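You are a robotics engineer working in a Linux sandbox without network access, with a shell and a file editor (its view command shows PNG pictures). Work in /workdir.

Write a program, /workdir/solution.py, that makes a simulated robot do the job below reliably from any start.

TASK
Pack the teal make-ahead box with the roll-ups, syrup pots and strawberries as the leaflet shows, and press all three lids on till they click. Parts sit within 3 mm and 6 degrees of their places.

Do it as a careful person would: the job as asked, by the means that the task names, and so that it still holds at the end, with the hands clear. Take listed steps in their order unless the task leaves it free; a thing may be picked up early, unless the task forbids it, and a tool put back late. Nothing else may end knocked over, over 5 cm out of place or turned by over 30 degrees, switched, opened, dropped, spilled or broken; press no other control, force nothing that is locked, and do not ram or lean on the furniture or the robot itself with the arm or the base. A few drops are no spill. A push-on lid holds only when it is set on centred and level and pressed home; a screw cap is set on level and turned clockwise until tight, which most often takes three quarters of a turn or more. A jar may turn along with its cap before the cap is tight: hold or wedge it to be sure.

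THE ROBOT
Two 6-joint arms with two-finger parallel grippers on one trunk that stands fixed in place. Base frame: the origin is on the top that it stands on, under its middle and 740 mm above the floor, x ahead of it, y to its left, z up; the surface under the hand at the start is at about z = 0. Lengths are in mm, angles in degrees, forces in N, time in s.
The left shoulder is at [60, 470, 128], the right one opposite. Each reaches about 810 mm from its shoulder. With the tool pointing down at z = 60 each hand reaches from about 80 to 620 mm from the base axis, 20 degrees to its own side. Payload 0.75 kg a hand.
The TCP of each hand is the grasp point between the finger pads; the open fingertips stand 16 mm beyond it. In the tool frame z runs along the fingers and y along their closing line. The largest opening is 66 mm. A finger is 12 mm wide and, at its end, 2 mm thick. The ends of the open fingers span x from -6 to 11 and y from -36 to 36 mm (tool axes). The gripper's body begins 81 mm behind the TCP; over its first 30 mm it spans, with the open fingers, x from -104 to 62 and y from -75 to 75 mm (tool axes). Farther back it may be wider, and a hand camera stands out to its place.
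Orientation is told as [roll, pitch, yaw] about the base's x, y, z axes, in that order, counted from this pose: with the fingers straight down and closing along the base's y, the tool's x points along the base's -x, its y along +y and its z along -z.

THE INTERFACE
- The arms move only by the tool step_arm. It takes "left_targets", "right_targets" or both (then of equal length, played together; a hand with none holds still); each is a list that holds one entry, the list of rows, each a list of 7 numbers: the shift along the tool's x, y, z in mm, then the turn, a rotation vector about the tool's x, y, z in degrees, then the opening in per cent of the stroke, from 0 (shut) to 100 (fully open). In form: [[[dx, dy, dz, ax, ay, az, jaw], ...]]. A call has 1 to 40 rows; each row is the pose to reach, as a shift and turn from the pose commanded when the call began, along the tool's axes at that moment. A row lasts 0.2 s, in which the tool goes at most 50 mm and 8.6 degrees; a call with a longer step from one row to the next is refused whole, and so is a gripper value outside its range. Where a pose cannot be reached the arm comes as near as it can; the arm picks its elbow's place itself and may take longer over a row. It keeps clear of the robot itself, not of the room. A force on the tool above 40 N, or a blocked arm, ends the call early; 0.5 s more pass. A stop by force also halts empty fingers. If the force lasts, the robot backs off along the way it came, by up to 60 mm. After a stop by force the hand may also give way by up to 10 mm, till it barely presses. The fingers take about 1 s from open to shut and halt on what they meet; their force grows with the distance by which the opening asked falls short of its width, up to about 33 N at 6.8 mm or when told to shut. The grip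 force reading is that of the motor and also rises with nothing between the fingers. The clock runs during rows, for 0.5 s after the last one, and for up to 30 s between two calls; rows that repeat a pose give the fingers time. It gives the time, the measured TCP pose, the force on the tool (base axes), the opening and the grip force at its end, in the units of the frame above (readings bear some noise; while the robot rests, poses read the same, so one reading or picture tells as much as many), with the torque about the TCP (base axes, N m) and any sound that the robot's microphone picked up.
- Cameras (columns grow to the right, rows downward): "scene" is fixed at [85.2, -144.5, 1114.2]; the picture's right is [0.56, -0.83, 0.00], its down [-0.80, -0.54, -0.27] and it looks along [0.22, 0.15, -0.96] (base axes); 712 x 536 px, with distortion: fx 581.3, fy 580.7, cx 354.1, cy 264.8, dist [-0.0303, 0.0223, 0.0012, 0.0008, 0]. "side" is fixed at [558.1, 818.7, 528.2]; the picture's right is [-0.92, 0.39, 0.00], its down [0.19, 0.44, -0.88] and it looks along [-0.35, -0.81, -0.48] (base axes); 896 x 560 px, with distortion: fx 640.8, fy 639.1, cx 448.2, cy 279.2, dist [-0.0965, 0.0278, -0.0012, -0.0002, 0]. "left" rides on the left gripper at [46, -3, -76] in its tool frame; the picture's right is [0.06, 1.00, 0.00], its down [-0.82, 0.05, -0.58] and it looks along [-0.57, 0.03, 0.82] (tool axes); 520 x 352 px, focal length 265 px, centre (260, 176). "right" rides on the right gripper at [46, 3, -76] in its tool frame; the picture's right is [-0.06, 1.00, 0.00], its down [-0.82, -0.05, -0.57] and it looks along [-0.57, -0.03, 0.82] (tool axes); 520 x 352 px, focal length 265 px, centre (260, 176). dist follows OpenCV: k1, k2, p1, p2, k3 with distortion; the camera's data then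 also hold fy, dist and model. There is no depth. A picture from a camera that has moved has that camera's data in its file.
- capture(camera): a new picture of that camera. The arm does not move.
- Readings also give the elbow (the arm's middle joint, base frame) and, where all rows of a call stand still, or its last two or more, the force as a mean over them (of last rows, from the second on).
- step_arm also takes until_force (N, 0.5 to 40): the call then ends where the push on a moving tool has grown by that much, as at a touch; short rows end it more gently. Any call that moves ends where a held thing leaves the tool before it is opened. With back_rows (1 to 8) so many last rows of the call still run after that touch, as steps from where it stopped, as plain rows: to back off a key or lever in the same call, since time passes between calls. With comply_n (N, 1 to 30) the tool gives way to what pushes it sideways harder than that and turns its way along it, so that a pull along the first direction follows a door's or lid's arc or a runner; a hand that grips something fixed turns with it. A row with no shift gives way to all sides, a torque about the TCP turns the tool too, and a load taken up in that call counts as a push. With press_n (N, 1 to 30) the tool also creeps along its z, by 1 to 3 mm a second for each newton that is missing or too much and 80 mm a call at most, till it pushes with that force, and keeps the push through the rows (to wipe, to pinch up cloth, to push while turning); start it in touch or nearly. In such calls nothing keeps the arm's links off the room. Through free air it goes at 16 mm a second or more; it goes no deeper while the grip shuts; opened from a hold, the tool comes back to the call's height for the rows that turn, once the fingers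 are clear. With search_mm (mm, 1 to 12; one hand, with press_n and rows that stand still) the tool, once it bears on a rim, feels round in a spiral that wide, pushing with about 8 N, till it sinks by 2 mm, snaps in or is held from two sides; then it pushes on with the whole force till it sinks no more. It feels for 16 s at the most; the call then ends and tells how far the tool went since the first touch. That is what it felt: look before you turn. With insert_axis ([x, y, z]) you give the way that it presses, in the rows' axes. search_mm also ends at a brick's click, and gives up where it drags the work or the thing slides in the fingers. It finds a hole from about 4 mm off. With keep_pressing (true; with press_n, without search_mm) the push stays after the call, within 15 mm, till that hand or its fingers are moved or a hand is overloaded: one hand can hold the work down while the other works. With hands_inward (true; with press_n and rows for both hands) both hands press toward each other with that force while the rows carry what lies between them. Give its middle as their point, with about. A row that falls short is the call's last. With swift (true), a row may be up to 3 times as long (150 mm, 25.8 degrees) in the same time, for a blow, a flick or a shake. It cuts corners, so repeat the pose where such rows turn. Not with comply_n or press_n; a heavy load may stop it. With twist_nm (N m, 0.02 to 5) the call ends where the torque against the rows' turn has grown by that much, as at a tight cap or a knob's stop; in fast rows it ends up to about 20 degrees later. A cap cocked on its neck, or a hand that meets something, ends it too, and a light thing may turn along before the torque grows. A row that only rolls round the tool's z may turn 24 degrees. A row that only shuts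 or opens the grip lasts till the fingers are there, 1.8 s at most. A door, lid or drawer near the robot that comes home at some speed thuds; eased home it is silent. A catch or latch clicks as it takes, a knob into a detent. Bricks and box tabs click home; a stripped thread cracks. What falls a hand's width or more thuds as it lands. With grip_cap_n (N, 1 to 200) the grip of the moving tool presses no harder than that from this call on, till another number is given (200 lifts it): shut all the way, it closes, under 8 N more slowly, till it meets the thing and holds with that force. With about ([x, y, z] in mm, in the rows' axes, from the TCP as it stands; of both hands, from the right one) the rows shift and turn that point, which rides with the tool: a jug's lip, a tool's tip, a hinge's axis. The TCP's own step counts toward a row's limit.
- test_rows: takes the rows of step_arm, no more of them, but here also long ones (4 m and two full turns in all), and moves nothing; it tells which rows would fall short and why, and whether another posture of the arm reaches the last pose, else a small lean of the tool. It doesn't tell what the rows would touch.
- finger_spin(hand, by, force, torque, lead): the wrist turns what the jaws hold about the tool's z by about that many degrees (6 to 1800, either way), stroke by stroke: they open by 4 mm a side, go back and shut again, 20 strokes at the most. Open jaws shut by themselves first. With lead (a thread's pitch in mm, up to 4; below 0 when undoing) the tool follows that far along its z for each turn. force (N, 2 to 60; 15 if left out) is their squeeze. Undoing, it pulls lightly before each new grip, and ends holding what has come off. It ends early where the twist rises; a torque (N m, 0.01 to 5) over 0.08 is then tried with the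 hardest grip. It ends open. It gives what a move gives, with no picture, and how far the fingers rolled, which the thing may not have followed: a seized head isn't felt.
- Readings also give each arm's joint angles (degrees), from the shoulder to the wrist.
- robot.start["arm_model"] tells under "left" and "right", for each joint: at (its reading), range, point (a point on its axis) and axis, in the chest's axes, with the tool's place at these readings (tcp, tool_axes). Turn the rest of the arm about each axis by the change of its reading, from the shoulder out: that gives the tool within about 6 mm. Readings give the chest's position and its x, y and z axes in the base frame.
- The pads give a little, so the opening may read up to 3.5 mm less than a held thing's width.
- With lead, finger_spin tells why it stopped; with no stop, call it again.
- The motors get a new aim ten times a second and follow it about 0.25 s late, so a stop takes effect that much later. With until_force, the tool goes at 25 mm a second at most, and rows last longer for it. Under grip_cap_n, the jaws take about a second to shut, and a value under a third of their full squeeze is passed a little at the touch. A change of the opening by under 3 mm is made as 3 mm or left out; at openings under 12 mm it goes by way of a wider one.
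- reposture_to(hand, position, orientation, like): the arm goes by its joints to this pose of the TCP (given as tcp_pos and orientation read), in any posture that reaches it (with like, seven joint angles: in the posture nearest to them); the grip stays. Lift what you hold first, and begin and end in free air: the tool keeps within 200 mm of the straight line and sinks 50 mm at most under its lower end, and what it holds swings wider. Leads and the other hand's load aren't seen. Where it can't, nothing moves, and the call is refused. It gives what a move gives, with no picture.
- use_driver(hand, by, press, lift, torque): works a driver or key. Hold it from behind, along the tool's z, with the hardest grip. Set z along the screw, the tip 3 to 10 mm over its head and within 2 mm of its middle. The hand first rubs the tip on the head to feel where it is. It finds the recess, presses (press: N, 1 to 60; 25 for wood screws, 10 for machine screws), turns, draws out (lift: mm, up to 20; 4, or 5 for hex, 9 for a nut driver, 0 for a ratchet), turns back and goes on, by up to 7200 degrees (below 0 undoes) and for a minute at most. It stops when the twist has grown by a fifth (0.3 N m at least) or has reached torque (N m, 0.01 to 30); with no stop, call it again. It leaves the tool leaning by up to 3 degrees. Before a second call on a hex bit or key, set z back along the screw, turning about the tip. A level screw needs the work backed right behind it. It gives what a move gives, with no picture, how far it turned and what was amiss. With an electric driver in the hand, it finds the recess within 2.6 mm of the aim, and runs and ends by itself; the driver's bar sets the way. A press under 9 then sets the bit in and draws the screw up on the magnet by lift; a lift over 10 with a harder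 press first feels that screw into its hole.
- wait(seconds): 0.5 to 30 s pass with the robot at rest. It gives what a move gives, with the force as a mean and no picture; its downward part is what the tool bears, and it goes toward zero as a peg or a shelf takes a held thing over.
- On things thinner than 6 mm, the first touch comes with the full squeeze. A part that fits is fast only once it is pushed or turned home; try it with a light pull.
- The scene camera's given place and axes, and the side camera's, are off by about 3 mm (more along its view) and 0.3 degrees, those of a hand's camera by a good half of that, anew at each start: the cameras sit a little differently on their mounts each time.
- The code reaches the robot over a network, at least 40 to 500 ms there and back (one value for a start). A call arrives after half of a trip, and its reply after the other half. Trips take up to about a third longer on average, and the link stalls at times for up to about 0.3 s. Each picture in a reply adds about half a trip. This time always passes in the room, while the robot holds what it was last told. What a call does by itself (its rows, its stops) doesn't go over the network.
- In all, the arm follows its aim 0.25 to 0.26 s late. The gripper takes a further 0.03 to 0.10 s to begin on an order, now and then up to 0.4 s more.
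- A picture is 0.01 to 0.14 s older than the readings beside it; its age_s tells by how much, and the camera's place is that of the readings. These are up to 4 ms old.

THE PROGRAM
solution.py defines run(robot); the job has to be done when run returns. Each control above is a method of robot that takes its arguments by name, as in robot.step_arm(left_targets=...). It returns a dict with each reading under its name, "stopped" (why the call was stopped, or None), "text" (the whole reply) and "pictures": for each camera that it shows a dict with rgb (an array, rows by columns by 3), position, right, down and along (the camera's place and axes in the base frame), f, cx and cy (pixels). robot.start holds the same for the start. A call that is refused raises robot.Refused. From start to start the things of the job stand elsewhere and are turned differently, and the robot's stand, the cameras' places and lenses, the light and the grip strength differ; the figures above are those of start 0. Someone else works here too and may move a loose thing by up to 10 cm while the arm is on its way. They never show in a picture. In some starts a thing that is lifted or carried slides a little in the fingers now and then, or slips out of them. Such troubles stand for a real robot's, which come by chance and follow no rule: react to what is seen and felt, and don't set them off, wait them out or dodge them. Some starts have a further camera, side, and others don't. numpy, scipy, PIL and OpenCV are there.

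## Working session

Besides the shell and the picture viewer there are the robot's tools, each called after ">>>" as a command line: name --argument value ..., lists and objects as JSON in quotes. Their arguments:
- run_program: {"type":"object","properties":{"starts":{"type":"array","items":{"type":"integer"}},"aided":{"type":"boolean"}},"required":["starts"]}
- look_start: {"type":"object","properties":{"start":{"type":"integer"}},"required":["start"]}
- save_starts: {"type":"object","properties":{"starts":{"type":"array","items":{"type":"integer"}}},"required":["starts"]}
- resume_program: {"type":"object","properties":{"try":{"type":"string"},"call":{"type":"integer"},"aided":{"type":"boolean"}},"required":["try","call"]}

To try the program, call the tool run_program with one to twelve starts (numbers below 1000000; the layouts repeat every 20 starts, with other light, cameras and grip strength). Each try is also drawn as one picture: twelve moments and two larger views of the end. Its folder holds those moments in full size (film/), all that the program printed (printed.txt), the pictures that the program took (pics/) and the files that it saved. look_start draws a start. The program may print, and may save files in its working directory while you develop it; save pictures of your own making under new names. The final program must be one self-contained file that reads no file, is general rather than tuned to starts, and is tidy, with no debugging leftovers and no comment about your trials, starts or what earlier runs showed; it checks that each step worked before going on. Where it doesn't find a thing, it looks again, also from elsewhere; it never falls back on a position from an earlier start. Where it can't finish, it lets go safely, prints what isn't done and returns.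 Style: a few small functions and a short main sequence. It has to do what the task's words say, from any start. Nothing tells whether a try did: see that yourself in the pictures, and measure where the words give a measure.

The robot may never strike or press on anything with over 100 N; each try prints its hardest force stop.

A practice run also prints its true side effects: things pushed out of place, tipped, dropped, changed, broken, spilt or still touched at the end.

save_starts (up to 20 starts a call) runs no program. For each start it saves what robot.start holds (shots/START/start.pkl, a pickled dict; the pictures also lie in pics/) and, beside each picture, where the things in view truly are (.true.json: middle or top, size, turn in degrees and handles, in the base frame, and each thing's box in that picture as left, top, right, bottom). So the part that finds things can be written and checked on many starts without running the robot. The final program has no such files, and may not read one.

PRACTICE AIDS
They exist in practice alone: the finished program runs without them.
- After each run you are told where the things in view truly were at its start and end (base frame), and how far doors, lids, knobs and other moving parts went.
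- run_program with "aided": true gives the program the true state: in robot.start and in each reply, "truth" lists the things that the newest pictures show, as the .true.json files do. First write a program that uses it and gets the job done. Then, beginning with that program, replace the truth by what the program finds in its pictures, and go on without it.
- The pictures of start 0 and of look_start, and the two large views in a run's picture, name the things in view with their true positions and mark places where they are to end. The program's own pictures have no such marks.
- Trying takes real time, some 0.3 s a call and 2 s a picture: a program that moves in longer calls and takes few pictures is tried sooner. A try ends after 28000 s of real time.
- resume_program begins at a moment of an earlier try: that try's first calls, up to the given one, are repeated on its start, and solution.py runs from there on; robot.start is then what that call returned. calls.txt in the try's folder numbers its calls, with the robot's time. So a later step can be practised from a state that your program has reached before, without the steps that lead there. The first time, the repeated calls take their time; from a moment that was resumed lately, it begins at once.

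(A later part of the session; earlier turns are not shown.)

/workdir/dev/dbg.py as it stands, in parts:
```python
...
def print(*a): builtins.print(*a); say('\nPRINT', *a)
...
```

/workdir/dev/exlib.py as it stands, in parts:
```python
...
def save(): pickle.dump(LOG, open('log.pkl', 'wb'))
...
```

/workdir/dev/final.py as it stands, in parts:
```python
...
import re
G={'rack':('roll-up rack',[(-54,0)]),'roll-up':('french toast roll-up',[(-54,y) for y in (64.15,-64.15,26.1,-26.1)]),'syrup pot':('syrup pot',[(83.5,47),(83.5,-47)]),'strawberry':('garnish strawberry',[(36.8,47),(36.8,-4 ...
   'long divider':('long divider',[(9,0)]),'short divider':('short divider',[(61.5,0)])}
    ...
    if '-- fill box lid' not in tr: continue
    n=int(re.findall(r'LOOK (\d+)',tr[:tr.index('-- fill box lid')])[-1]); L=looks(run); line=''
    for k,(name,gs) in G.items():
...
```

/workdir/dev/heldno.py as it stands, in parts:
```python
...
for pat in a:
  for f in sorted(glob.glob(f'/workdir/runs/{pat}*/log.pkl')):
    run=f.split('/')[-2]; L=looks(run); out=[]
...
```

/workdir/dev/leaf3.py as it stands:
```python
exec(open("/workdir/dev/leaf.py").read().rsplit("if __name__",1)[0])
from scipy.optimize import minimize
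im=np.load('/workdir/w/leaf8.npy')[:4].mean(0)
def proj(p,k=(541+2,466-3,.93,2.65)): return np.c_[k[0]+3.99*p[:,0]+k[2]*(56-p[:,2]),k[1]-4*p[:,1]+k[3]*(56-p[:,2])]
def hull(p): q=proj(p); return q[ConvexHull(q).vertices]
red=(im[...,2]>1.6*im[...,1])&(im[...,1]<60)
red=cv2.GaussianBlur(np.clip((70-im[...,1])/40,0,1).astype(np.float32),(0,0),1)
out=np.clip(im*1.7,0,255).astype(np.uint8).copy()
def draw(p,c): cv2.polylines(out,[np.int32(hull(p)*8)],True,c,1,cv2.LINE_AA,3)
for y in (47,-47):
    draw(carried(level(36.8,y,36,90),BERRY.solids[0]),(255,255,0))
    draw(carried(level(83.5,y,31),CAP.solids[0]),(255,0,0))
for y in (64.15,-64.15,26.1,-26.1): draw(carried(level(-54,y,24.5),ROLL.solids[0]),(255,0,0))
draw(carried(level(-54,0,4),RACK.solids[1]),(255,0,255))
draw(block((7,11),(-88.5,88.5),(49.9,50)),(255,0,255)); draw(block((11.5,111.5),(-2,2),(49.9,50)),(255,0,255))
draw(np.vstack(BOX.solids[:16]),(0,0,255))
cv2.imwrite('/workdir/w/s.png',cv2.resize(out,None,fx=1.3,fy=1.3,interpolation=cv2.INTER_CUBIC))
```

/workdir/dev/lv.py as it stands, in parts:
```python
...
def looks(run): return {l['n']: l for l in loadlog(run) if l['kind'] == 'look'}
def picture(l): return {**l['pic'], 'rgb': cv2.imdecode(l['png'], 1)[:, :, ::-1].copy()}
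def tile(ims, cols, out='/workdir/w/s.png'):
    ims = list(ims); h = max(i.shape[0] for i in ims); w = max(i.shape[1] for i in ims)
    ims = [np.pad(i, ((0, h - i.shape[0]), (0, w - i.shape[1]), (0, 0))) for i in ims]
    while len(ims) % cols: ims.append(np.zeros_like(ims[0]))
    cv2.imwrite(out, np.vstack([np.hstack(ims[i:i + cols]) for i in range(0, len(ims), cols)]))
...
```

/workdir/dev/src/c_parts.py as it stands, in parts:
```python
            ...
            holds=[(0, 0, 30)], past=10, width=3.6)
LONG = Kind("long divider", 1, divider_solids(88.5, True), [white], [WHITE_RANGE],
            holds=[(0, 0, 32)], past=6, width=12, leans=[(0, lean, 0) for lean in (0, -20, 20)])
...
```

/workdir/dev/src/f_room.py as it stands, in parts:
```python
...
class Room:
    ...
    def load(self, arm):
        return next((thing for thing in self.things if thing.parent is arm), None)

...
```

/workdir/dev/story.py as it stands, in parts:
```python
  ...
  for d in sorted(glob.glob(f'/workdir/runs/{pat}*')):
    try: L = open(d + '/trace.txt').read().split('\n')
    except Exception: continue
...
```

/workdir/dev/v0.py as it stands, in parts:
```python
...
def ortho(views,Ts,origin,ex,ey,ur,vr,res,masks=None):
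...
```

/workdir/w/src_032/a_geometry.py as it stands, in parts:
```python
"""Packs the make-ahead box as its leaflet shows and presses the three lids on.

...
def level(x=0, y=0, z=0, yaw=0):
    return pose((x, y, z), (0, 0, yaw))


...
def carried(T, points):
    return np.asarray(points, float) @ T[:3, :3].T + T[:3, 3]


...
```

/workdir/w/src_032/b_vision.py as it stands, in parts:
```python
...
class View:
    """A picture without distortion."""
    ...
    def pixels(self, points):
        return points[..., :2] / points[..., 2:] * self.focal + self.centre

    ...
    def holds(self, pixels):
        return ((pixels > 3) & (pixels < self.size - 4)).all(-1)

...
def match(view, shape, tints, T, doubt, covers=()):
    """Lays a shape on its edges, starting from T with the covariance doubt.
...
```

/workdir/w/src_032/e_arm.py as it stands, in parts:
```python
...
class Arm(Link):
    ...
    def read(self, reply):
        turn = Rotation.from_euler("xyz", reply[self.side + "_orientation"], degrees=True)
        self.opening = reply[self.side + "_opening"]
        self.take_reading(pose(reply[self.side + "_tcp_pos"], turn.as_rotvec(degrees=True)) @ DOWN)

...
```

```bash
cd /workdir && cat dev/lv.py | head -60; sed -n 1,75p dev/src/b_vision.py
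```

```text
"""lv.py RUN n,n,n cols scale [raw] [crop=x,y,w,h]  : overlays of logged looks (turned upright)"""
import sys, pickle, glob
import numpy as np, cv2
np.set_printoptions(precision=2, suppress=True, linewidth=220)
for f in sorted(glob.glob('/workdir/dev/src/*.py')): exec(compile(open(f).read(), f, 'exec'))
KIND = {k.name: k for k in list(globals().values()) if isinstance(k, Kind)}
def loadlog(run): return pickle.load(open(glob.glob(f'/workdir/runs/{run}*/log.pkl')[0], 'rb'))
def looks(run): return {l['n']: l for l in loadlog(run) if l['kind'] == 'look'}
def picture(l): return {**l['pic'], 'rgb': cv2.imdecode(l['png'], 1)[:, :, ::-1].copy()}
def tile(ims, cols, out='/workdir/w/s.png'):
    ims = list(ims); h = max(i.shape[0] for i in ims); w = max(i.shape[1] for i in ims)
    ims = [np.pad(i, ((0, h - i.shape[0]), (0, w - i.shape[1]), (0, 0))) for i in ims]
    while len(ims) % cols: ims.append(np.zeros_like(ims[0]))
    cv2.imwrite(out, np.vstack([np.hstack(ims[i:i + cols]) for i in range(0, len(ims), cols)]))
def coversof(l):
    back = inv(l['cam']); c = [(KIND[n].shape, back @ T, .7) for n, T, *_ in l['things']]
    return c + [(Shape(both_fingers(FINGER, a[1]) + HAND, 3), back @ a[0], 1.) for a in l['arms'].values()]
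def overlay(l, scale=1.5, raw=False, gamma=.8, crop=None):
    v = View(picture(l)); src = picture(l)['rgb'] if l['name'] != 'scene' else v.image
    im = cv2.resize((255 * np.clip(src / 255, 0, 1) ** gamma).astype(np.uint8)[:, :, ::-1], None, fx=scale, fy=scale, interpolation=cv2.INTER_CUBIC)
    if not raw:
        cov = coversof(l); oks = [t[3] for t in l['things']] + ['f', 'f']
        for k, (sh, T, _) in enumerate(cov):
            o = Outline(v, sh, T, cov[:k] + cov[k + 1:]); col = {True: (0, 255, 0), False: (0, 0, 255), None: (255, 128, 0), 'f': (255, 0, 255)}[oks[k] if oks[k] in (None, 'f') else bool(oks[k])]
            for p in o.pixels: cv2.circle(im, tuple(np.round(((p + .5) * scale - .5) * 4).astype(int)), 3, col, -1, shift=2)
    if l['name'] != 'scene': im = im[::-1, ::-1].copy()
    if crop: x, y, w, h = (int(c * scale) for c in crop); im = im[y:y + h, x:x + w].copy()
    cv2.putText(im, f"{l['n']} {l['name']}", (5, 20), 0, .7, (0, 255, 255), 2)
    return im
if __name__ == '__main__':
    L = looks(sys.argv[1]); ns = [n for part in sys.argv[2].split(',') for n in range(int(part.split('-')[0]), int(part.split('-')[-1]) + 1)]
    crop = [list(map(int, a[5:].split(','))) for a in sys.argv if a.startswith('crop=')]; g = [float(a[2:]) for a in sys.argv if a.startswith('g=')]
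    tile([overlay(L[n], float(sys.argv[4]), 'raw' in sys.argv, g[0] if g else .8, crop[0] if crop else None) for n in ns if n in L], int(sys.argv[3]))


# ---------------------------------------------------------------- pictures

GRAZE = 0.3
WOOD = np.array([190, 152, 110])
WOOD_RANGE = ((18, 46), (0.25, 0.58), (60, 252))


def in_range(image, bounds):
    """From 0 to 1: whether colours lie within soft bounds of hue, saturation and value."""
    hsv = cv2.cvtColor(image.astype(np.float32), cv2.COLOR_RGB2HSV)
    hsv[..., 0] = (hsv[..., 0] + 60) % 360 - 60
    low, high = np.array(bounds, float).T
    return np.clip(np.minimum(hsv - low, high - hsv) / (4, 0.12, 50) + 0.5, 0, 1).prod(-1)


class View:
    """A picture without distortion."""

    def __init__(self, picture):
        rgb = picture["rgb"]
        self.focal = picture["f"]
        self.centre = np.array([picture["cx"], picture["cy"]]) - 0.5
        if picture.get("dist") is not None:
            u, v = self.centre
            given = np.array([[self.focal, 0, u], [0, picture["fy"], v], [0, 0, 1]])
            ideal = np.array([[self.focal, 0, u], [0, self.focal, v], [0, 0, 1]])
            rgb = cv2.undistort(rgb, given, np.array(picture["dist"], float), None, ideal)
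        self.image = cv2.GaussianBlur(rgb.astype(np.float32), (0, 0), 0.6)
        self.size = np.array(rgb.shape[1::-1])
        turn = Rotation.from_matrix(np.c_[picture["right"], picture["down"], picture["along"]])
        self.told_pose = pose(picture["position"], turn.as_rotvec(degrees=True))

    def pixels(self, points):
        return points[..., :2] / points[..., 2:] * self.focal + self.centre

    def rays(self, pixels):
        return np.c_[(pixels - self.centre) / self.focal, np.ones(len(pixels))]

    def holds(self, pixels):
        return ((pixels > 3) & (pixels < self.size - 4)).all(-1)

    def colours(self, pixels):
        return cv2.remap(self.image, pixels.astype(np.float32), None, cv2.INTER_LINEAR,
                         borderMode=cv2.BORDER_REPLICATE)

    def likeness(self, bounds):
        """How well each pixel lies in a colour range, with the table top as a white card."""
        wood = in_range(self.image, WOOD_RANGE) > 0.5
        gain = WOOD / np.median(self.image[wood], axis=0) if wood.mean() > 0.03 else 1
        return in_range(self.image * gain, bounds)


class Outline:
    """The edges of a shape that a view shows, given the shape's pose T in the camera."""

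    def __init__(self, view, shape, T, covers=()):
        points, turn = carried(T, shape.points), T[:3, :3]
        rays = points @ turn / norm(points, axis=1, keepdims=True)
        a, b = -(shape.face_a * rays).sum(1), -(shape.face_b * rays).sum(1)
        drawn = np.where(shape.sharp, (a > 0) | (b > 0), a * b < 0)
        # A broad face at a grazing angle mirrors what lies beyond it, so its far edge does not show.
        mirror = (np.maximum(a, b) < GRAZE) & np.where(a > b, shape.broad_a, shape.broad_b)
        i = np.flatnonzero(drawn & ~mirror & (points[:, 2] > 20))
        i = i[view.holds(view.pixels(points[i]))]
        for cover, place, grow in [*covers, (shape, T, -0.1)]:
            i = i[cover.depth(place, points[i] / points[i, 2:], grow) > points[i, 2] - 0.3]
        points, self.index = points[i], i
        self.pixels, self.play = view.pixels(points), 0.3 * view.focal / points[:, 2]
        step = view.pixels(points + 0.1 * shape.along[i] @ turn.T) - self.pixels + 1e-9
        self.tangent = step / norm(step, axis=1, keepdims=True)
        self.normal = self.tangent @ [[0, 1], [-1, 0]]
        inside = [np.isfinite(shape.depth(T, view.rays(self.pixels + s * self.normal))) for s in (0.6, -0.6)]
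        self.normal[inside[0]] *= -1
```

```bash
cd /workdir && cat > dev/ortho.py <<'EOF'
import sys; a=sys.argv[1:]; sys.argv=['x']; exec(open('/workdir/dev/lv.py').read().split("if __name__")[0])
# average of the empty pot side of the box, rectified at given heights
S=6; X,Y=np.meshgrid(np.arange(-5,120,1/S),np.arange(-96,96,1/S)); acc={}
for f in sorted(glob.glob('/workdir/runs/037*/log.pkl')+glob.glob('/workdir/runs/032*/log.pkl')):
    run=f.split('/')[-2]; L=looks(run)
    for n,l in L.items():
        if l['name']=='scene': continue
        b=[t for t in l['things'] if t[0]=='box']
        if not b or b[0][3] is not True: continue
        B=b[0][1]; rel=[(t[0],(inv(B)@t[1])[:3,3]) for t in l['things']]
        if any(k in('syrup pot','box lid') and abs(p[0])<130 and abs(p[1])<110 for k,p in rel): continue
        C=inv(B)@l['cam']; e=C[:3,3]; 
        if norm(e-(60,0,10))>330: continue
        v=View(picture(l)); raw=picture(l)['rgb'].astype(np.float32)
        full=any(k=='short divider' and abs(p[0]-61)<4 and abs(p[1])<4 and p[2]<8 for k,p in rel)
        for z in (10.9,13,42.5,50):
            if (z==50)!=full and z>40: continue
            P=carried(inv(C),np.stack([X,Y,np.full_like(X,z)],-1).reshape(-1,3)); px=v.pixels(P).reshape(*X.shape,2).astype(np.float32)
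            im=cv2.remap(raw,px,None,cv2.INTER_CUBIC); ok=v.holds(px)&(P[:,2].reshape(X.shape)>30)&((im[...,1]>1.25*im[...,0]+5)|((z==50)&(im.min(-1)>70)))
            if ok.mean()<0.05: continue
            ok=cv2.erode(ok.astype(np.uint8),np.ones((3,3)))>0 if z<50 else v.holds(px)&(P[:,2].reshape(X.shape)>30)&(cv2.blur(im.max(-1),(25,25))>45)
            if not ok.any(): continue
            g=im[...,1 if z<50 else 0]/np.median(im[...,1][ok]); s=acc.setdefault(z,[0,0,0]); s[0]=s[0]+g*ok; s[1]=s[1]+ok; s[2]+=1
out={z:s[0]/np.maximum(s[1],1) for z,s in acc.items()}; print({z:s[2] for z,s in acc.items()}); pickle.dump(out,open('/workdir/w/ortho.pkl','wb'))
EOF
time python3 dev/ortho.py; cat > dev/ortho2.py <<'EOF'
import pickle,numpy as np,cv2
o=pickle.load(open('/workdir/w/ortho.pkl','rb')); S=6; ims=[]
for z in (10.9,42.5):
    g=o[z]; g=g-cv2.GaussianBlur(g,(0,0),25); im=cv2.cvtColor(np.clip(128+g*900,0,255).astype(np.uint8),cv2.COLOR_GRAY2BGR)
    for x in range(0,120,10): cv2.line(im,((x+5)*S,570),((x+5)*S,585),(0,0,255)); cv2.putText(im,str(x),((x+5)*S-8,600),0,.4,(0,0,255))
    ims.append(im)
cv2.imwrite('/workdir/w/s.png',np.hstack(ims))
EOF
python3 dev/ortho2.py
```

```text
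Still running in the background as job /tmp/bash_jobs.1000/60aac06c43c4 (pid 15988).
```

View /workdir/w/s.png

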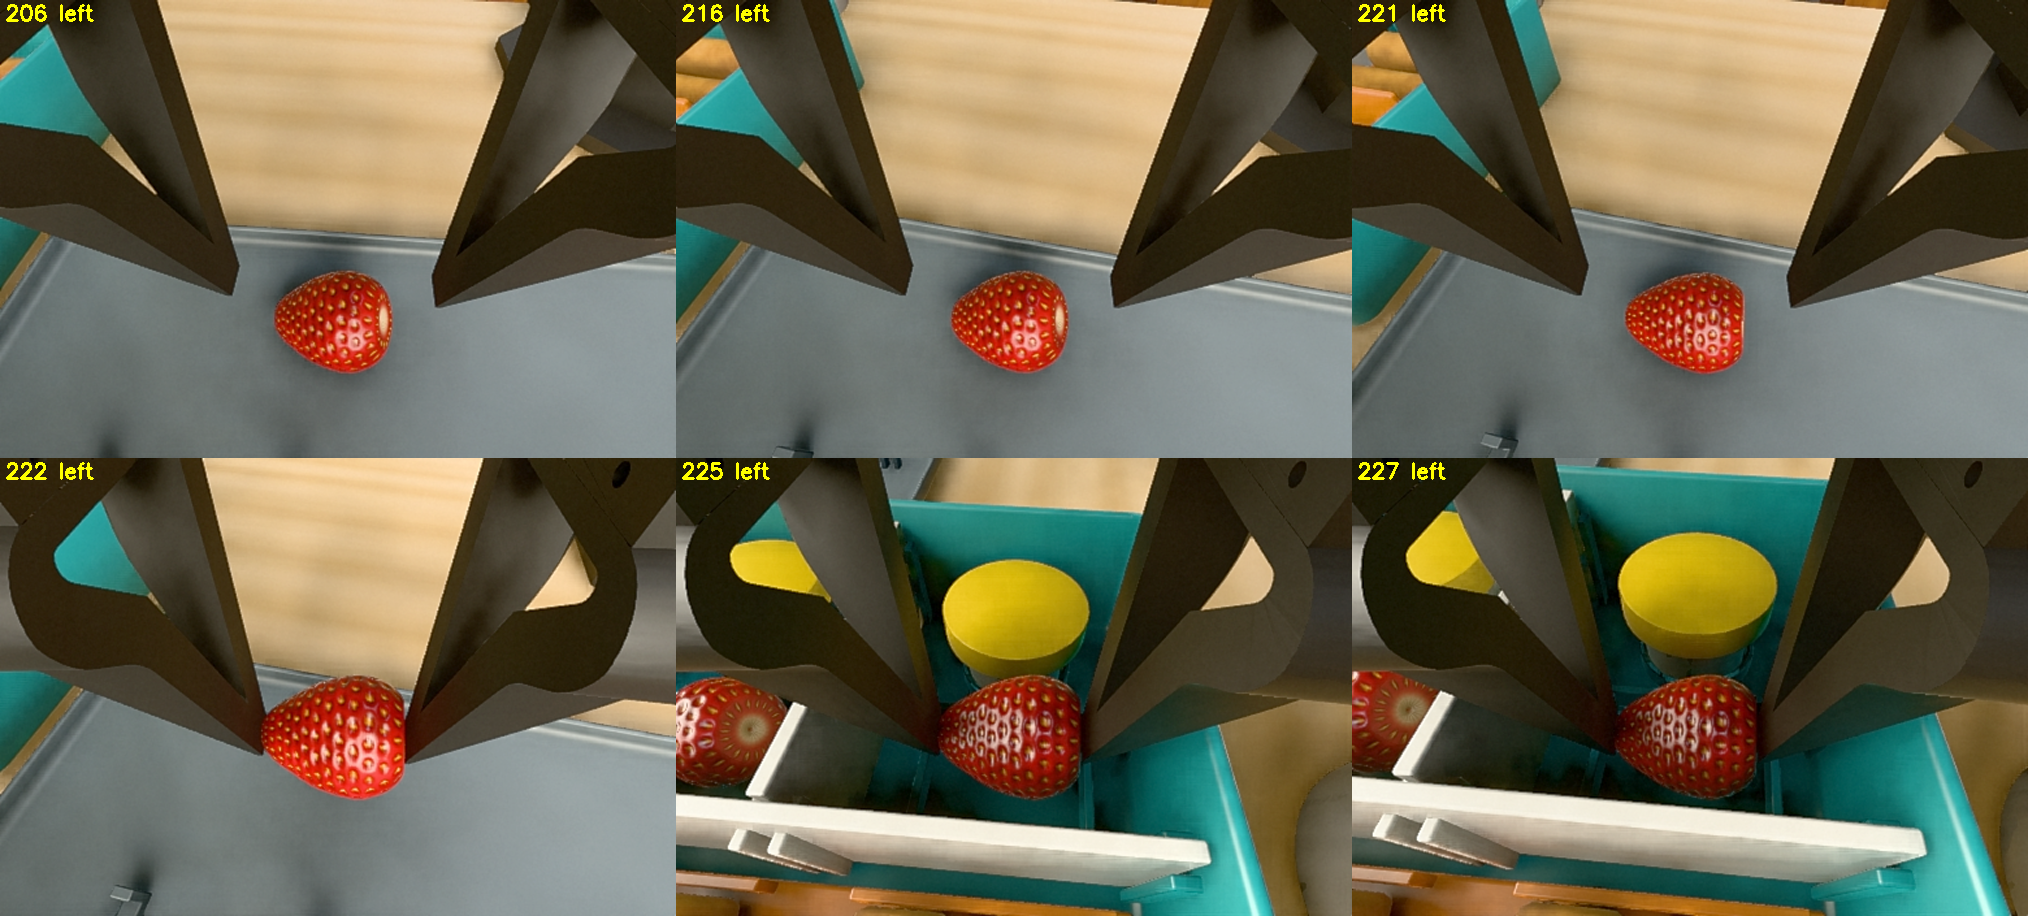

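View /workdir/w/s.png

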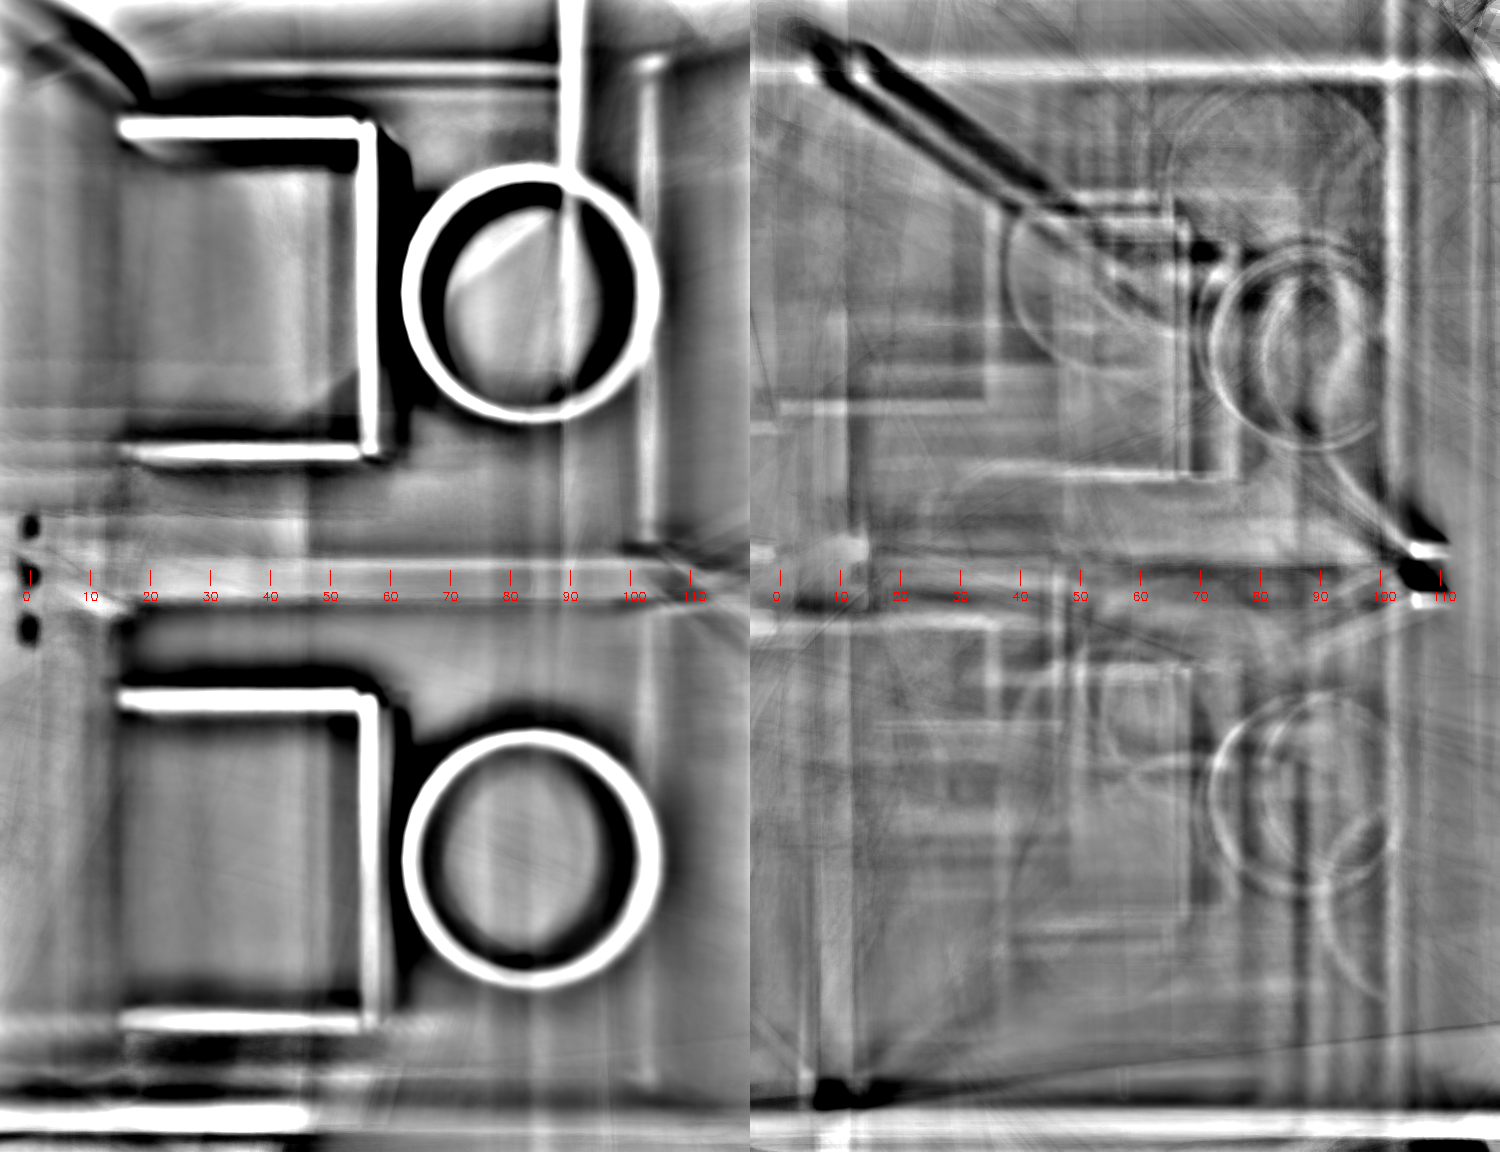

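```bash
cd /workdir && cat /tmp/bash_jobs.1000/60aac06c43c4/stdout
```

```text
{10.9: 1631, 13: 1631, 42.5: 498, 50: 1098}
```

```bash
cd /workdir && cat > dev/drift.py <<'EOF'
"""drift.py RUNPREFIX..: true x (box frame) of fixed parts, in the stages of the job"""
import sys; a=sys.argv[1:]; sys.argv=['x']; exec(open('/workdir/dev/lv.py').read().split("if __name__")[0])
import re
G={'long divider':(9,0),'short divider':(61.5,0),'roll-up rack':(-54,0),'syrup pot':(83.5,47)}
R={}
for pat in a:
  for f in sorted(glob.glob(f'/workdir/runs/{pat}*/log.pkl')):
    run=f.split('/')[-2]; tr=open(f.replace('log.pkl','trace.txt')).read(); L=looks(run); stage={}; cur=''
    for l in tr.split('\n'):
        if l.startswith('-- fill'): cur=l[8:]
        m=re.match(r'LOOK (\d+)',l)
        if m: stage[int(m[1])]=cur
    r={}
    for n,l in L.items():
        T=l['truth'] or []; b=[t for t in T if t['name']=='make-ahead box']
        if not b: continue
        B=inv(level(*b[0]['centre'],b[0]['yaw']))
        for t in T:
            if t['name'] in G:
                p=carried(B,t['centre'])
                if norm(p[:2]-G[t['name']])<6 and p[2]<1: r.setdefault((t['name'],stage.get(n)),[]).append(p[0])
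    for k,v in r.items(): R.setdefault(k,[]).append(np.mean(v))
order=['long divider','short divider','rack','roll-up','syrup pot','pot lid','strawberry','box lid']
for name in G: print(name,[(s,len(R[name,s]),round(np.mean(R[name,s]),2),round(np.std(R[name,s]),2)) for s in order if (name,s) in R])
EOF
python3 dev/drift.py 037 032 | sed 's/np.float64//g'
```

```text
long divider [('long divider', 20, (7.85), (0.48)), ('short divider', 20, (7.81), (0.48)), ('rack', 20, (7.71), (0.55)), ('roll-up', 20, (7.71), (0.54)), ('syrup pot', 20, (7.76), (0.51)), ('pot lid', 20, (7.72), (0.39)), ('strawberry', 20, (7.89), (0.37)), ('box lid', 19, (7.85), (0.58))]
short divider [('short divider', 20, (60.15), (0.57)), ('rack', 20, (60.15), (0.57)), ('roll-up', 20, (60.14), (0.56)), ('syrup pot', 20, (60.18), (0.52)), ('pot lid', 20, (60.16), (0.46)), ('strawberry', 20, (60.04), (0.41)), ('box lid', 19, (60.06), (0.51))]
roll-up rack [('rack', 20, (-54.35), (0.94)), ('roll-up', 20, (-54.24), (0.95)), ('syrup pot', 20, (-54.26), (1.09)), ('pot lid', 20, (-54.22), (0.95)), ('strawberry', 20, (-54.1), (0.81)), ('box lid', 19, (-54.09), (0.8))]
syrup pot [('rack', 1, (82.0), (0.0)), ('roll-up', 2, (82.41), (0.41)), ('syrup pot', 20, (82.91), (0.91)), ('pot lid', 20, (82.63), (0.68)), ('strawberry', 20, (82.51), (0.7)), ('box lid', 19, (82.66), (0.72))]
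```

```bash
cd /workdir && python3 dev/leaf3.py; cat dev/leaf.py | head -40
```

```text
import sys; a=sys.argv[1:]; sys.argv=['x']; exec(open('/workdir/dev/lv.py').read().split("if __name__")[0])
from scipy.optimize import least_squares
def load(f): return cv2.imread('/workdir/runs/'+f)[::-1,::-1].copy()
S=4; O=(135,115)
def topix(p): return np.c_[(p[:,0]+O[0])*S,(O[1]-p[:,1])*S]
C=np.array([(-115,93),(115,93),(115,-93),(-115,-93.)])
P={8:[('005_start12/pics/294_right.png',[(242,90),(361,104),(342,196),(208,176)]),
      ('006_start12/pics/212_right.png',[(241,104),(352,125),(330,212),(208,183)]),
      ('006_start12/pics/209_right.png',[(226,129),(329,148),(304,228),(197,197)]),
      ('006_start12/pics/218_right.png',[(304,224),(423,239),(424,332),(288,305)])],
   7:[('006_start12/pics/214_right.png',[(190,114),(297,121),(299,207),(178,198)]),
      ('006_start12/pics/216_right.png',[(242,105),(361,106),(363,188),(236,180)])],
   4:[('006_start12/pics/218_right.png',[(281,62),(398,70),(400,153),(265,139)])],
   5:[('006_start12/pics/225_left.png',[(241,50),(356,101),(320,178),(198,124)])]}
def rect(f,q):
    H=cv2.getPerspectiveTransform(np.float32(q),np.float32(topix(C)))
    return cv2.warpPerspective(load(f),H,(270*S,250*S),flags=cv2.INTER_LANCZOS4)
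if __name__=='__main__':
    tile([cv2.resize(rect(*x),None,fx=.45,fy=.45) for k in P for x in P[k]],4)
```

View /workdir/w/s.png

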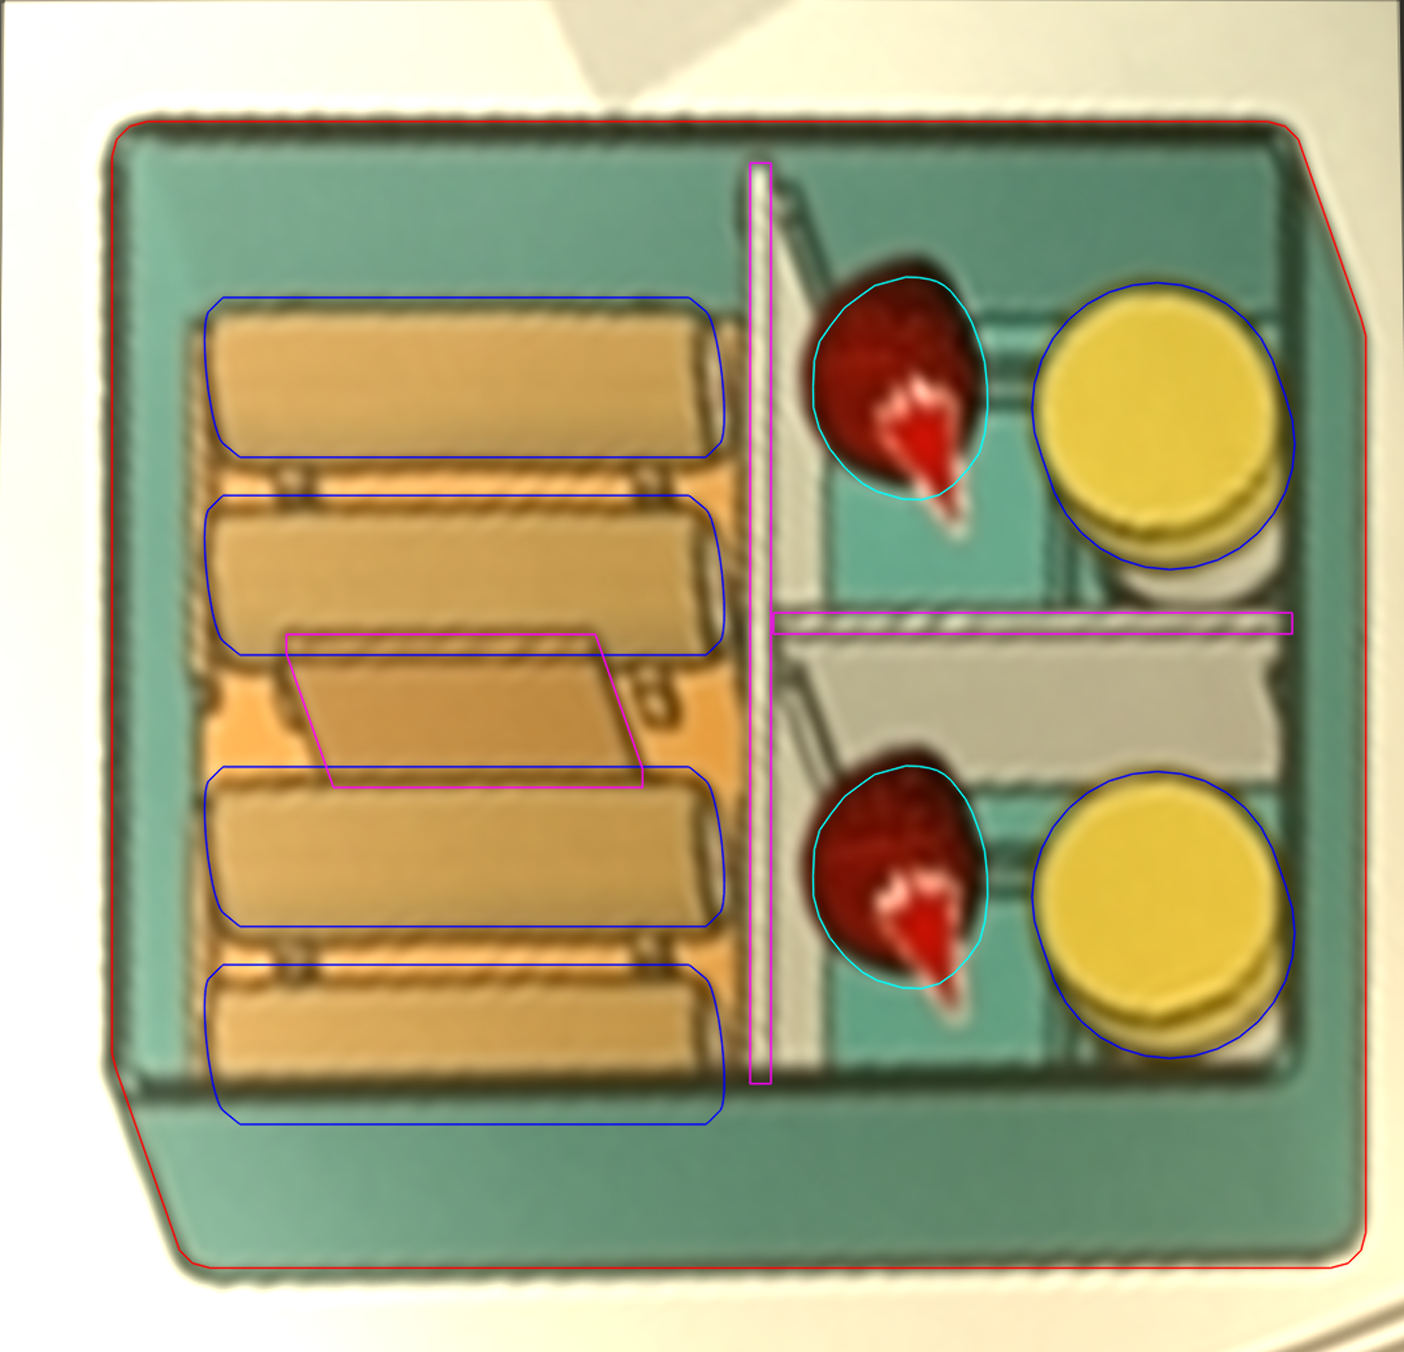

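```bash
cd /workdir && cat > dev/ortho3.py <<'EOF'
import sys; a=sys.argv[1:]; sys.argv=['x']; exec(open('/workdir/dev/lv.py').read().split("if __name__")[0])
S=12; acc={}
for f in sorted(glob.glob('/workdir/runs/037*/log.pkl')):
    run=f.split('/')[-2]; L=looks(run)
    for n,l in L.items():
        if l['name']=='scene': continue
        b=[t for t in l['things'] if t[0]=='box']
        if not b or b[0][3] is not True: continue
        B=b[0][1]; rel=[(t[0],(inv(B)@t[1])[:3,3]) for t in l['things']]
        if any(k=='box lid' and abs(p[0])<130 and abs(p[1])<110 for k,p in rel): continue
        full=any(k=='long divider' and abs(p[0]-9)<4 and abs(p[1])<4 and p[2]<8 for k,p in rel)
        if not full: continue
        C=inv(B)@l['cam']; e=C[:3,3]; v=None
        for s in (1,-1):
            c=np.array((9,87*s,42.5)); d=e-c
            if norm(d)>200 or d[1]*s>25: continue
            v=v or View(picture(l)); raw=picture(l)['rgb'].astype(np.float32)
            X,Y=np.meshgrid(np.arange(-6,24,1/S),s*np.arange(72,97,1/S))
            P=carried(inv(C),np.stack([X,Y,np.full_like(X,42.5)],-1).reshape(-1,3)); px=v.pixels(P).reshape(*X.shape,2).astype(np.float32)
            if not v.holds(px).all() or P[:,2].min()<30: continue
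            im=cv2.remap(raw,px,None,cv2.INTER_CUBIC)
            if (im.max(-1)<45).mean()>0.08: continue
            k=(s,int(np.clip(np.round(np.degrees(np.arctan2(d[0],d[2]))/20),-2,2))); t=acc.setdefault(k,[0,0,0]); t[0]=t[0]+im/np.median(im[...,1]); t[1]+=1; t[2]=t[2]+d/d[2]
ims=[]
for s in (1,-1):
  for j in range(-2,3):
    if (s,j) not in acc: ims.append(np.zeros((300,360,3),np.uint8)); continue
    t=acc[s,j]; im=np.clip(t[0]/t[1]*120,0,255).astype(np.uint8)[...,::-1].copy()
    for x in (3.55,6.4,11.6,14.45): cv2.line(im,(int((x+6)*S),140),(int((x+6)*S),150),(0,0,255)); 
    cv2.line(im,(15*S,0),(15*S,30),(0,0,255))
    cv2.putText(im,f'{s} n={t[1]} {np.round(t[2][:2]/t[1],2)}',(3,290),0,.5,(0,255,255)); ims.append(im)
tile(ims,5)
EOF
time python3 dev/ortho3.py
```

```text
real	0m13.912s
user	0m26.648s
sys	0m0.212s
```

View /workdir/w/s.png

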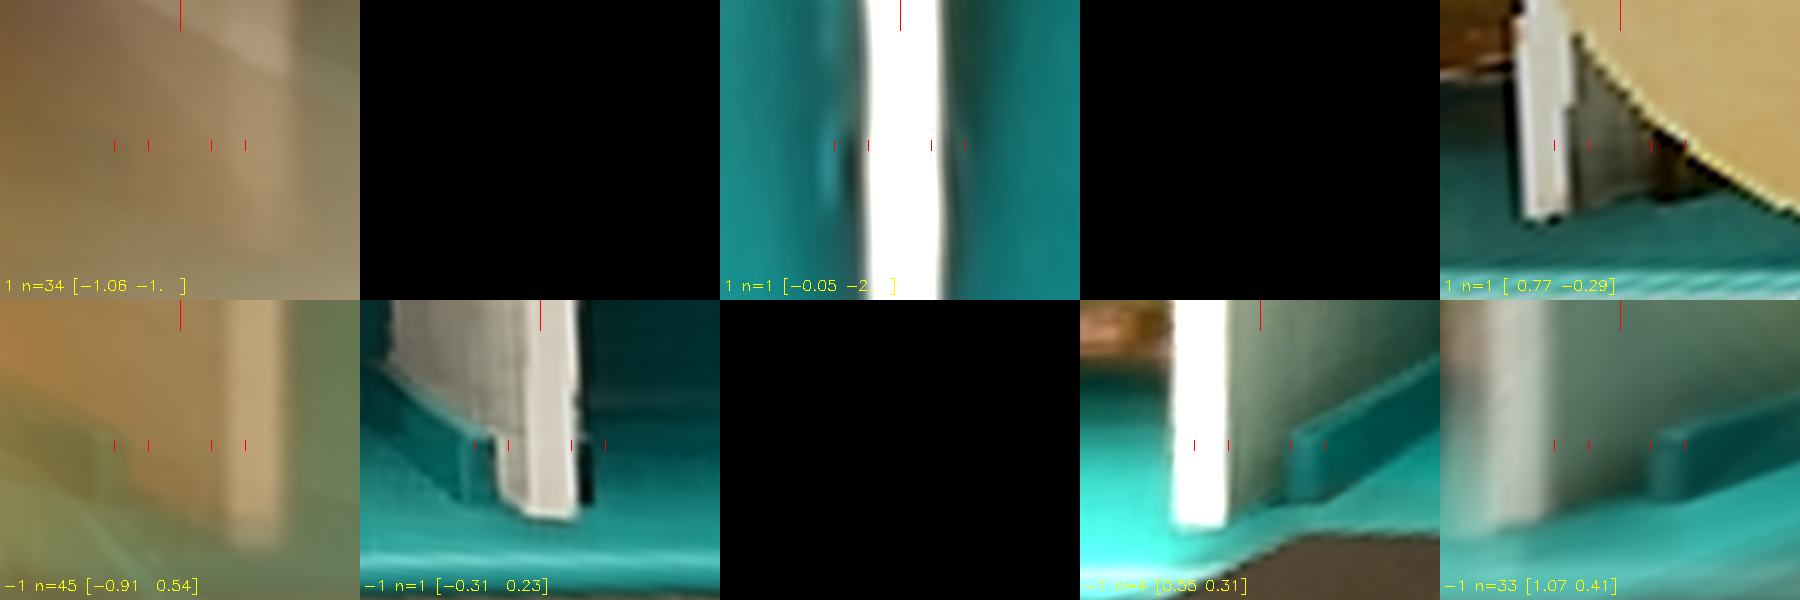

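```bash
cd /workdir && cat dev/leaf2.py | head -30; cat > dev/leaf4.py <<'EOF'
import numpy as np, cv2
A=np.load('/workdir/w/leaf8.npy'); print(A.shape)
def sub(p,lo,hi,sign):
    p=cv2.GaussianBlur(p[None].astype(np.float32),(0,0),1.5)[0]; g=sign*np.gradient(p); i=lo+np.argmax(g[lo:hi]); return i+0.5*(g[i-1]-g[i+1])/(g[i-1]-2*g[i]+g[i+1])
def ext(p,lo,hi,sign):
    g=sign*cv2.GaussianBlur(p[None].astype(np.float32),(0,0),2)[0]; i=lo+np.argmax(g[lo:hi]); return i+0.5*(g[i-1]-g[i+1])/(g[i-1]-2*g[i]+g[i+1])
for k,im in enumerate(A[:4]):
    g=im.sum(-1)
    xs=np.arange(180,960,30); row=lambda x:g[:,x-15:x+15].mean(1)
    top=np.polyfit(xs,[sub(row(x),70,110,-1) for x in xs],1); bot=np.polyfit(xs,[sub(row(x),950,997,1) for x in xs],1)
    ys=np.arange(260,780,30); col=lambda y:g[y-15:y+15].mean(0)
    lef=np.polyfit(ys,[sub(col(y),60,100,-1) for y in ys],1); rig=np.polyfit(ys,[sub(col(y),1035,1077,1) for y in ys],1)
    L=lambda p,h:np.array([p[0],-1,p[1]]) if h else np.array([-1,p[0],p[1]])
    c=[np.cross(L(a,1),L(b,0)) for a,b in((top,lef),(top,rig),(bot,rig),(bot,lef))]; c=np.float32([p[:2]/p[2] for p in c])
    px,py=0.233*56,0.664*56
    H=cv2.getPerspectiveTransform(c,np.float32([(-115.5,93.5),(115.5+px,93.5),(115.5+px,-93.5-py),(-115.5,-93.5-py)]))
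    W=cv2.warpPerspective(im.astype(np.float32),np.array([[4,0,540],[0,-4,460],[0,0,1.]])@H,(1080,1000),flags=cv2.INTER_CUBIC); A[k]=W
    print(k,c.round(1).tolist())
np.save('/workdir/w/leaf8b.npy',A[:4])
for im in [*A[:4],A[:4].mean(0)]:
    g=im.sum(-1); b,gr,r=np.moveaxis(im,-1,0); X=lambda u,z:round(float((u-540)/4-0.233*(56-z)),1)
    div=ext(g[300:760].mean(0),560,600,1)
    yel=(r-b); caps=[X((sub(yel[y-12:y+12].mean(0),780,830,1)+sub(yel[y-12:y+12].mean(0),950,1000,-1))/2,41.3) for y in (306,684)]
    ber=[X((sub(gr[y-12:y+12].mean(0),605,650,-1)+sub(gr[y-12:y+12].mean(0),735,775,1))/2,52) for y in (280,656)]
    ribs=[X(np.mean([ext(g[y-8:y+8].mean(0),a,a+50,-1) for a in (200,475)]),19) for y in (368,730)]
    rims=[X(ext(g[300:760].mean(0),a,a+40,-1),56) for a in (65,970)]
    rolls=[(X(sub(r[y-25:y+25].mean(0),125,150,1),7),X(ext(g[y-25:y+25].mean(0),520,548,-1),32),X(ext(g[y-25:y+25].mean(0),150,175,-1),20)) for y in (290,445,655)]
    print('rims',rims,'div',X(div,50),'caps',caps,'berries',ber,'ribs',ribs,'rolls',rolls)
EOF
python3 dev/leaf4.py; sed -e 's/leaf8.npy/leaf8b.npy/; s/541+2,466-3/540,460/; s/3.99\*/4*/; s/36.8/35.8/; s/83.5/82.7/; s/-54/-55/g; s/(7,11)/(6,10)/; s/(11.5,111.5)/(11,111)/' dev/leaf3.py > dev/leaf5.py; python3 dev/leaf5.py
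```

```text
exec(open("/workdir/dev/leaf.py").read().rsplit("if __name__",1)[0])
from scipy.optimize import minimize
items=P[8]+P[7]+P[5]
pts=[[(42,45),(456,138),(392,404),(32,349),(56,410),(402,449),(463,198)],
[(42,45),(454,103),(407,380),(33,353),(61,411),(416,426),(465,165)],
[(40,41),(456,91),(423,370),(35,367),(62,428),(434,415),(470,150)],
[(56,45),(456,62),(391,351),(30,340),(48,392),(398,398),(464,125)],
[(44,38),(450,63),(379,352),(28,321),(50,369),(387,398),(459,120)],
[(54,41),(444,44),(385,370),(34,362),(54,419),(395,425),(455,100)],
[(38,33),(442,44),(411,376),(42,375),(66,433),(421,429),(457,110)]]
W=np.array([(-113,91,56),(113,91,56),(113,-91,56),(-113,-91,56),(-112,-90,1),(112,-90,1),(113,90,1.)])
def rect2(f,q,p):
    H=cv2.getPerspectiveTransform(np.float32(q),np.float32(topix(C)))
    H2=cv2.getPerspectiveTransform(np.float32(p[:4])/.45,np.float32(topix(W[:4])))
    return cv2.warpPerspective(load(f),H2@H,(270*S,260*S),flags=cv2.INTER_LANCZOS4)
R=[rect2(*it,p) for it,p in zip(items,pts)]
g=lambda im: (lambda x: x-cv2.GaussianBlur(x,(0,0),25))(np.log(im.astype(np.float32).mean(2)+30))
ref=R[0]; out=[]
mask=np.zeros(ref.shape[:2],np.uint8); mask[60:980,60:1040]=1
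for k,im in enumerate(R[:6]):
    m=mask.copy()
    if k>3: m[100:800,620:1000]=0
    H=np.eye(3,dtype=np.float32)
    for s in (8,4,2):
        c,H=cv2.findTransformECC(cv2.GaussianBlur(g(ref),(0,0),s),cv2.GaussianBlur(g(im),(0,0),s),H,cv2.MOTION_HOMOGRAPHY,(3,200,1e-6),m,1)
    print(c); w=cv2.warpPerspective(im,H,ref.shape[1::-1],flags=cv2.INTER_LINEAR|cv2.WARP_INVERSE_MAP).astype(np.float32)
    out.append(w/w[150:900,100:600].mean((0,1))*ref[150:900,100:600].mean((0,1)))
np.save('/workdir/w/leaf8.npy',np.array(out))
cv2.imwrite('/workdir/w/s.png',np.clip(np.mean(out[:4],0)*1.7,0,255))
(6, 1040, 1080, 3)Traceback (most recent call last):
  File "/workdir/dev/leaf4.py", line 17, in <module>
    W=cv2.warpPerspective(im.astype(np.float32),np.array([[4,0,540],[0,-4,460],[0,0,1.]])@H,(1080,1000),flags=cv2.INTER_CUBIC); A[k]=W
                                                                                                                                ~^^^
ValueError: could not broadcast input array from shape (1000,1080,3) into shape (1040,1080,3)
Traceback (most recent call last):
  File "/workdir/dev/leaf5.py", line 3, in <module>
    im=np.load('/workdir/w/leaf8b.npy')[:4].mean(0)
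       ~~~~~~~^^^^^^^^^^^^^^^^^^^^^^^^^
FileNotFoundError: [Errno 2] No such file or directory: '/workdir/w/leaf8b.npy'
```

View /workdir/w/s.png

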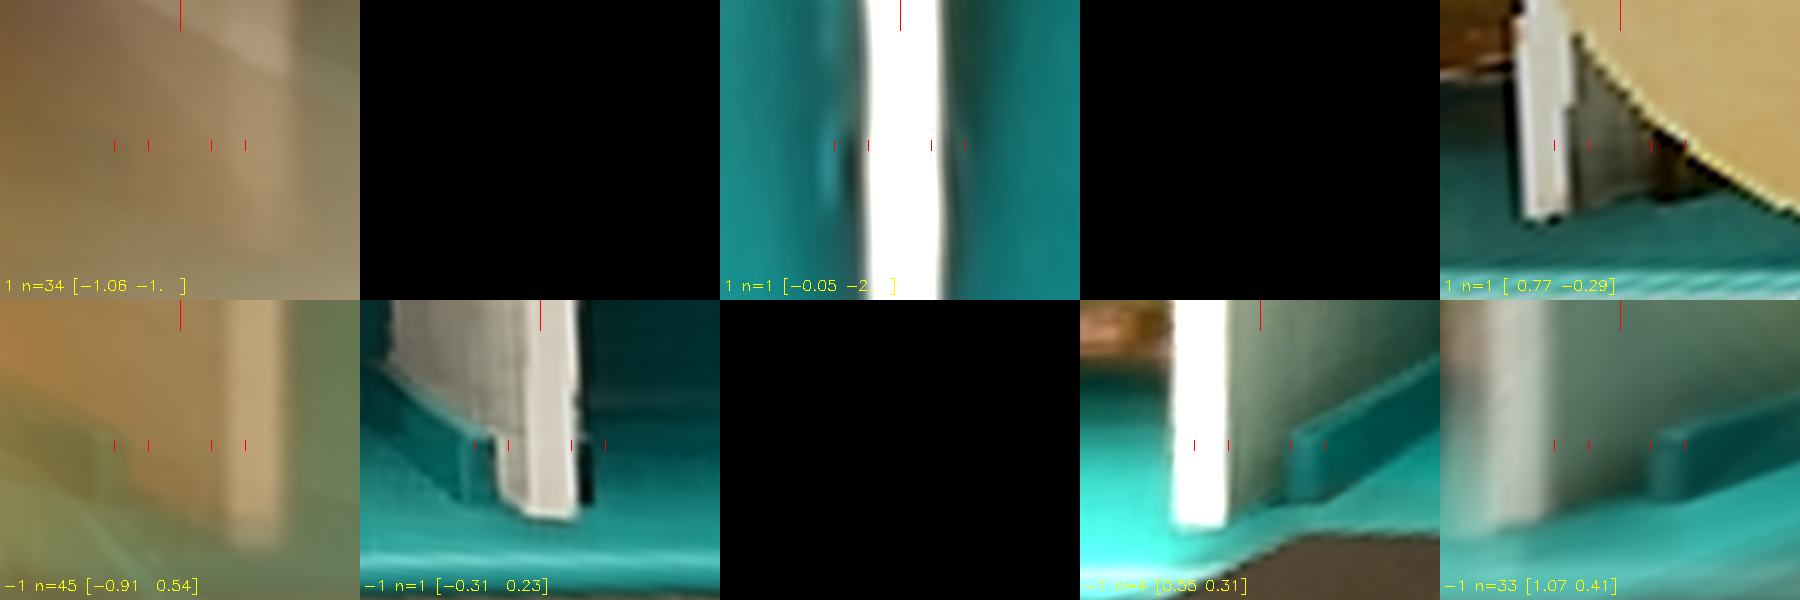

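```bash
cd /workdir && sed -i 's/(1080,1000),flags/(1080,1040),flags/' dev/leaf4.py && python3 dev/leaf4.py && python3 dev/leaf5.py
```

```text
(6, 1040, 1080, 3)
0 [[77.4000015258789, 87.19999694824219], [1051.4000244140625, 91.0], [1052.5, 971.7000122070312], [78.9000015258789, 991.2999877929688]]
1 [[77.9000015258789, 87.30000305175781], [1051.9000244140625, 90.9000015258789], [1052.0999755859375, 971.9000244140625], [78.80000305175781, 991.7000122070312]]
2 [[77.5999984741211, 86.9000015258789], [1052.199951171875, 91.0], [1051.800048828125, 972.2999877929688], [78.80000305175781, 992.0999755859375]]
3 [[77.0999984741211, 86.9000015258789], [1052.300048828125, 90.80000305175781], [1051.5999755859375, 971.9000244140625], [79.0999984741211, 991.7000122070312]]
rims [-113.0, 113.5] div 8.1 caps [83.6, 83.6] berries [34.4, 34.4] ribs [-51.0, -50.7] rolls [(-109.9, -7.2, -103.8), (-109.9, -7.3, -103.8), (-109.9, -7.2, -103.7)]
rims [-113.1, 113.5] div 8.1 caps [83.5, 83.7] berries [34.5, 34.5] ribs [-51.1, -51.1] rolls [(-110.2, -7.3, -103.9), (-109.7, -7.2, -104.1), (-109.7, -7.3, -103.7)]
rims [-113.0, 113.5] div 8.1 caps [83.7, 83.3] berries [34.3, 34.7] ribs [-51.3, -51.2] rolls [(-110.2, -7.3, -104.2), (-110.0, -7.3, -104.0), (-109.9, -7.2, -104.1)]
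rims [-112.9, 113.3] div 8.1 caps [83.6, 83.6] berries [34.4, 34.4] ribs [-53.7, -51.5] rolls [(-110.0, -7.2, -103.9), (-110.2, -7.2, -103.8), (-110.1, -7.3, -103.8)]
rims [-113.0, 113.5] div 8.1 caps [83.6, 83.6] berries [34.4, 34.4] ribs [-51.1, -51.1] rolls [(-110.0, -7.3, -103.9), (-109.9, -7.3, -103.9), (-109.9, -7.3, -103.8)]
```

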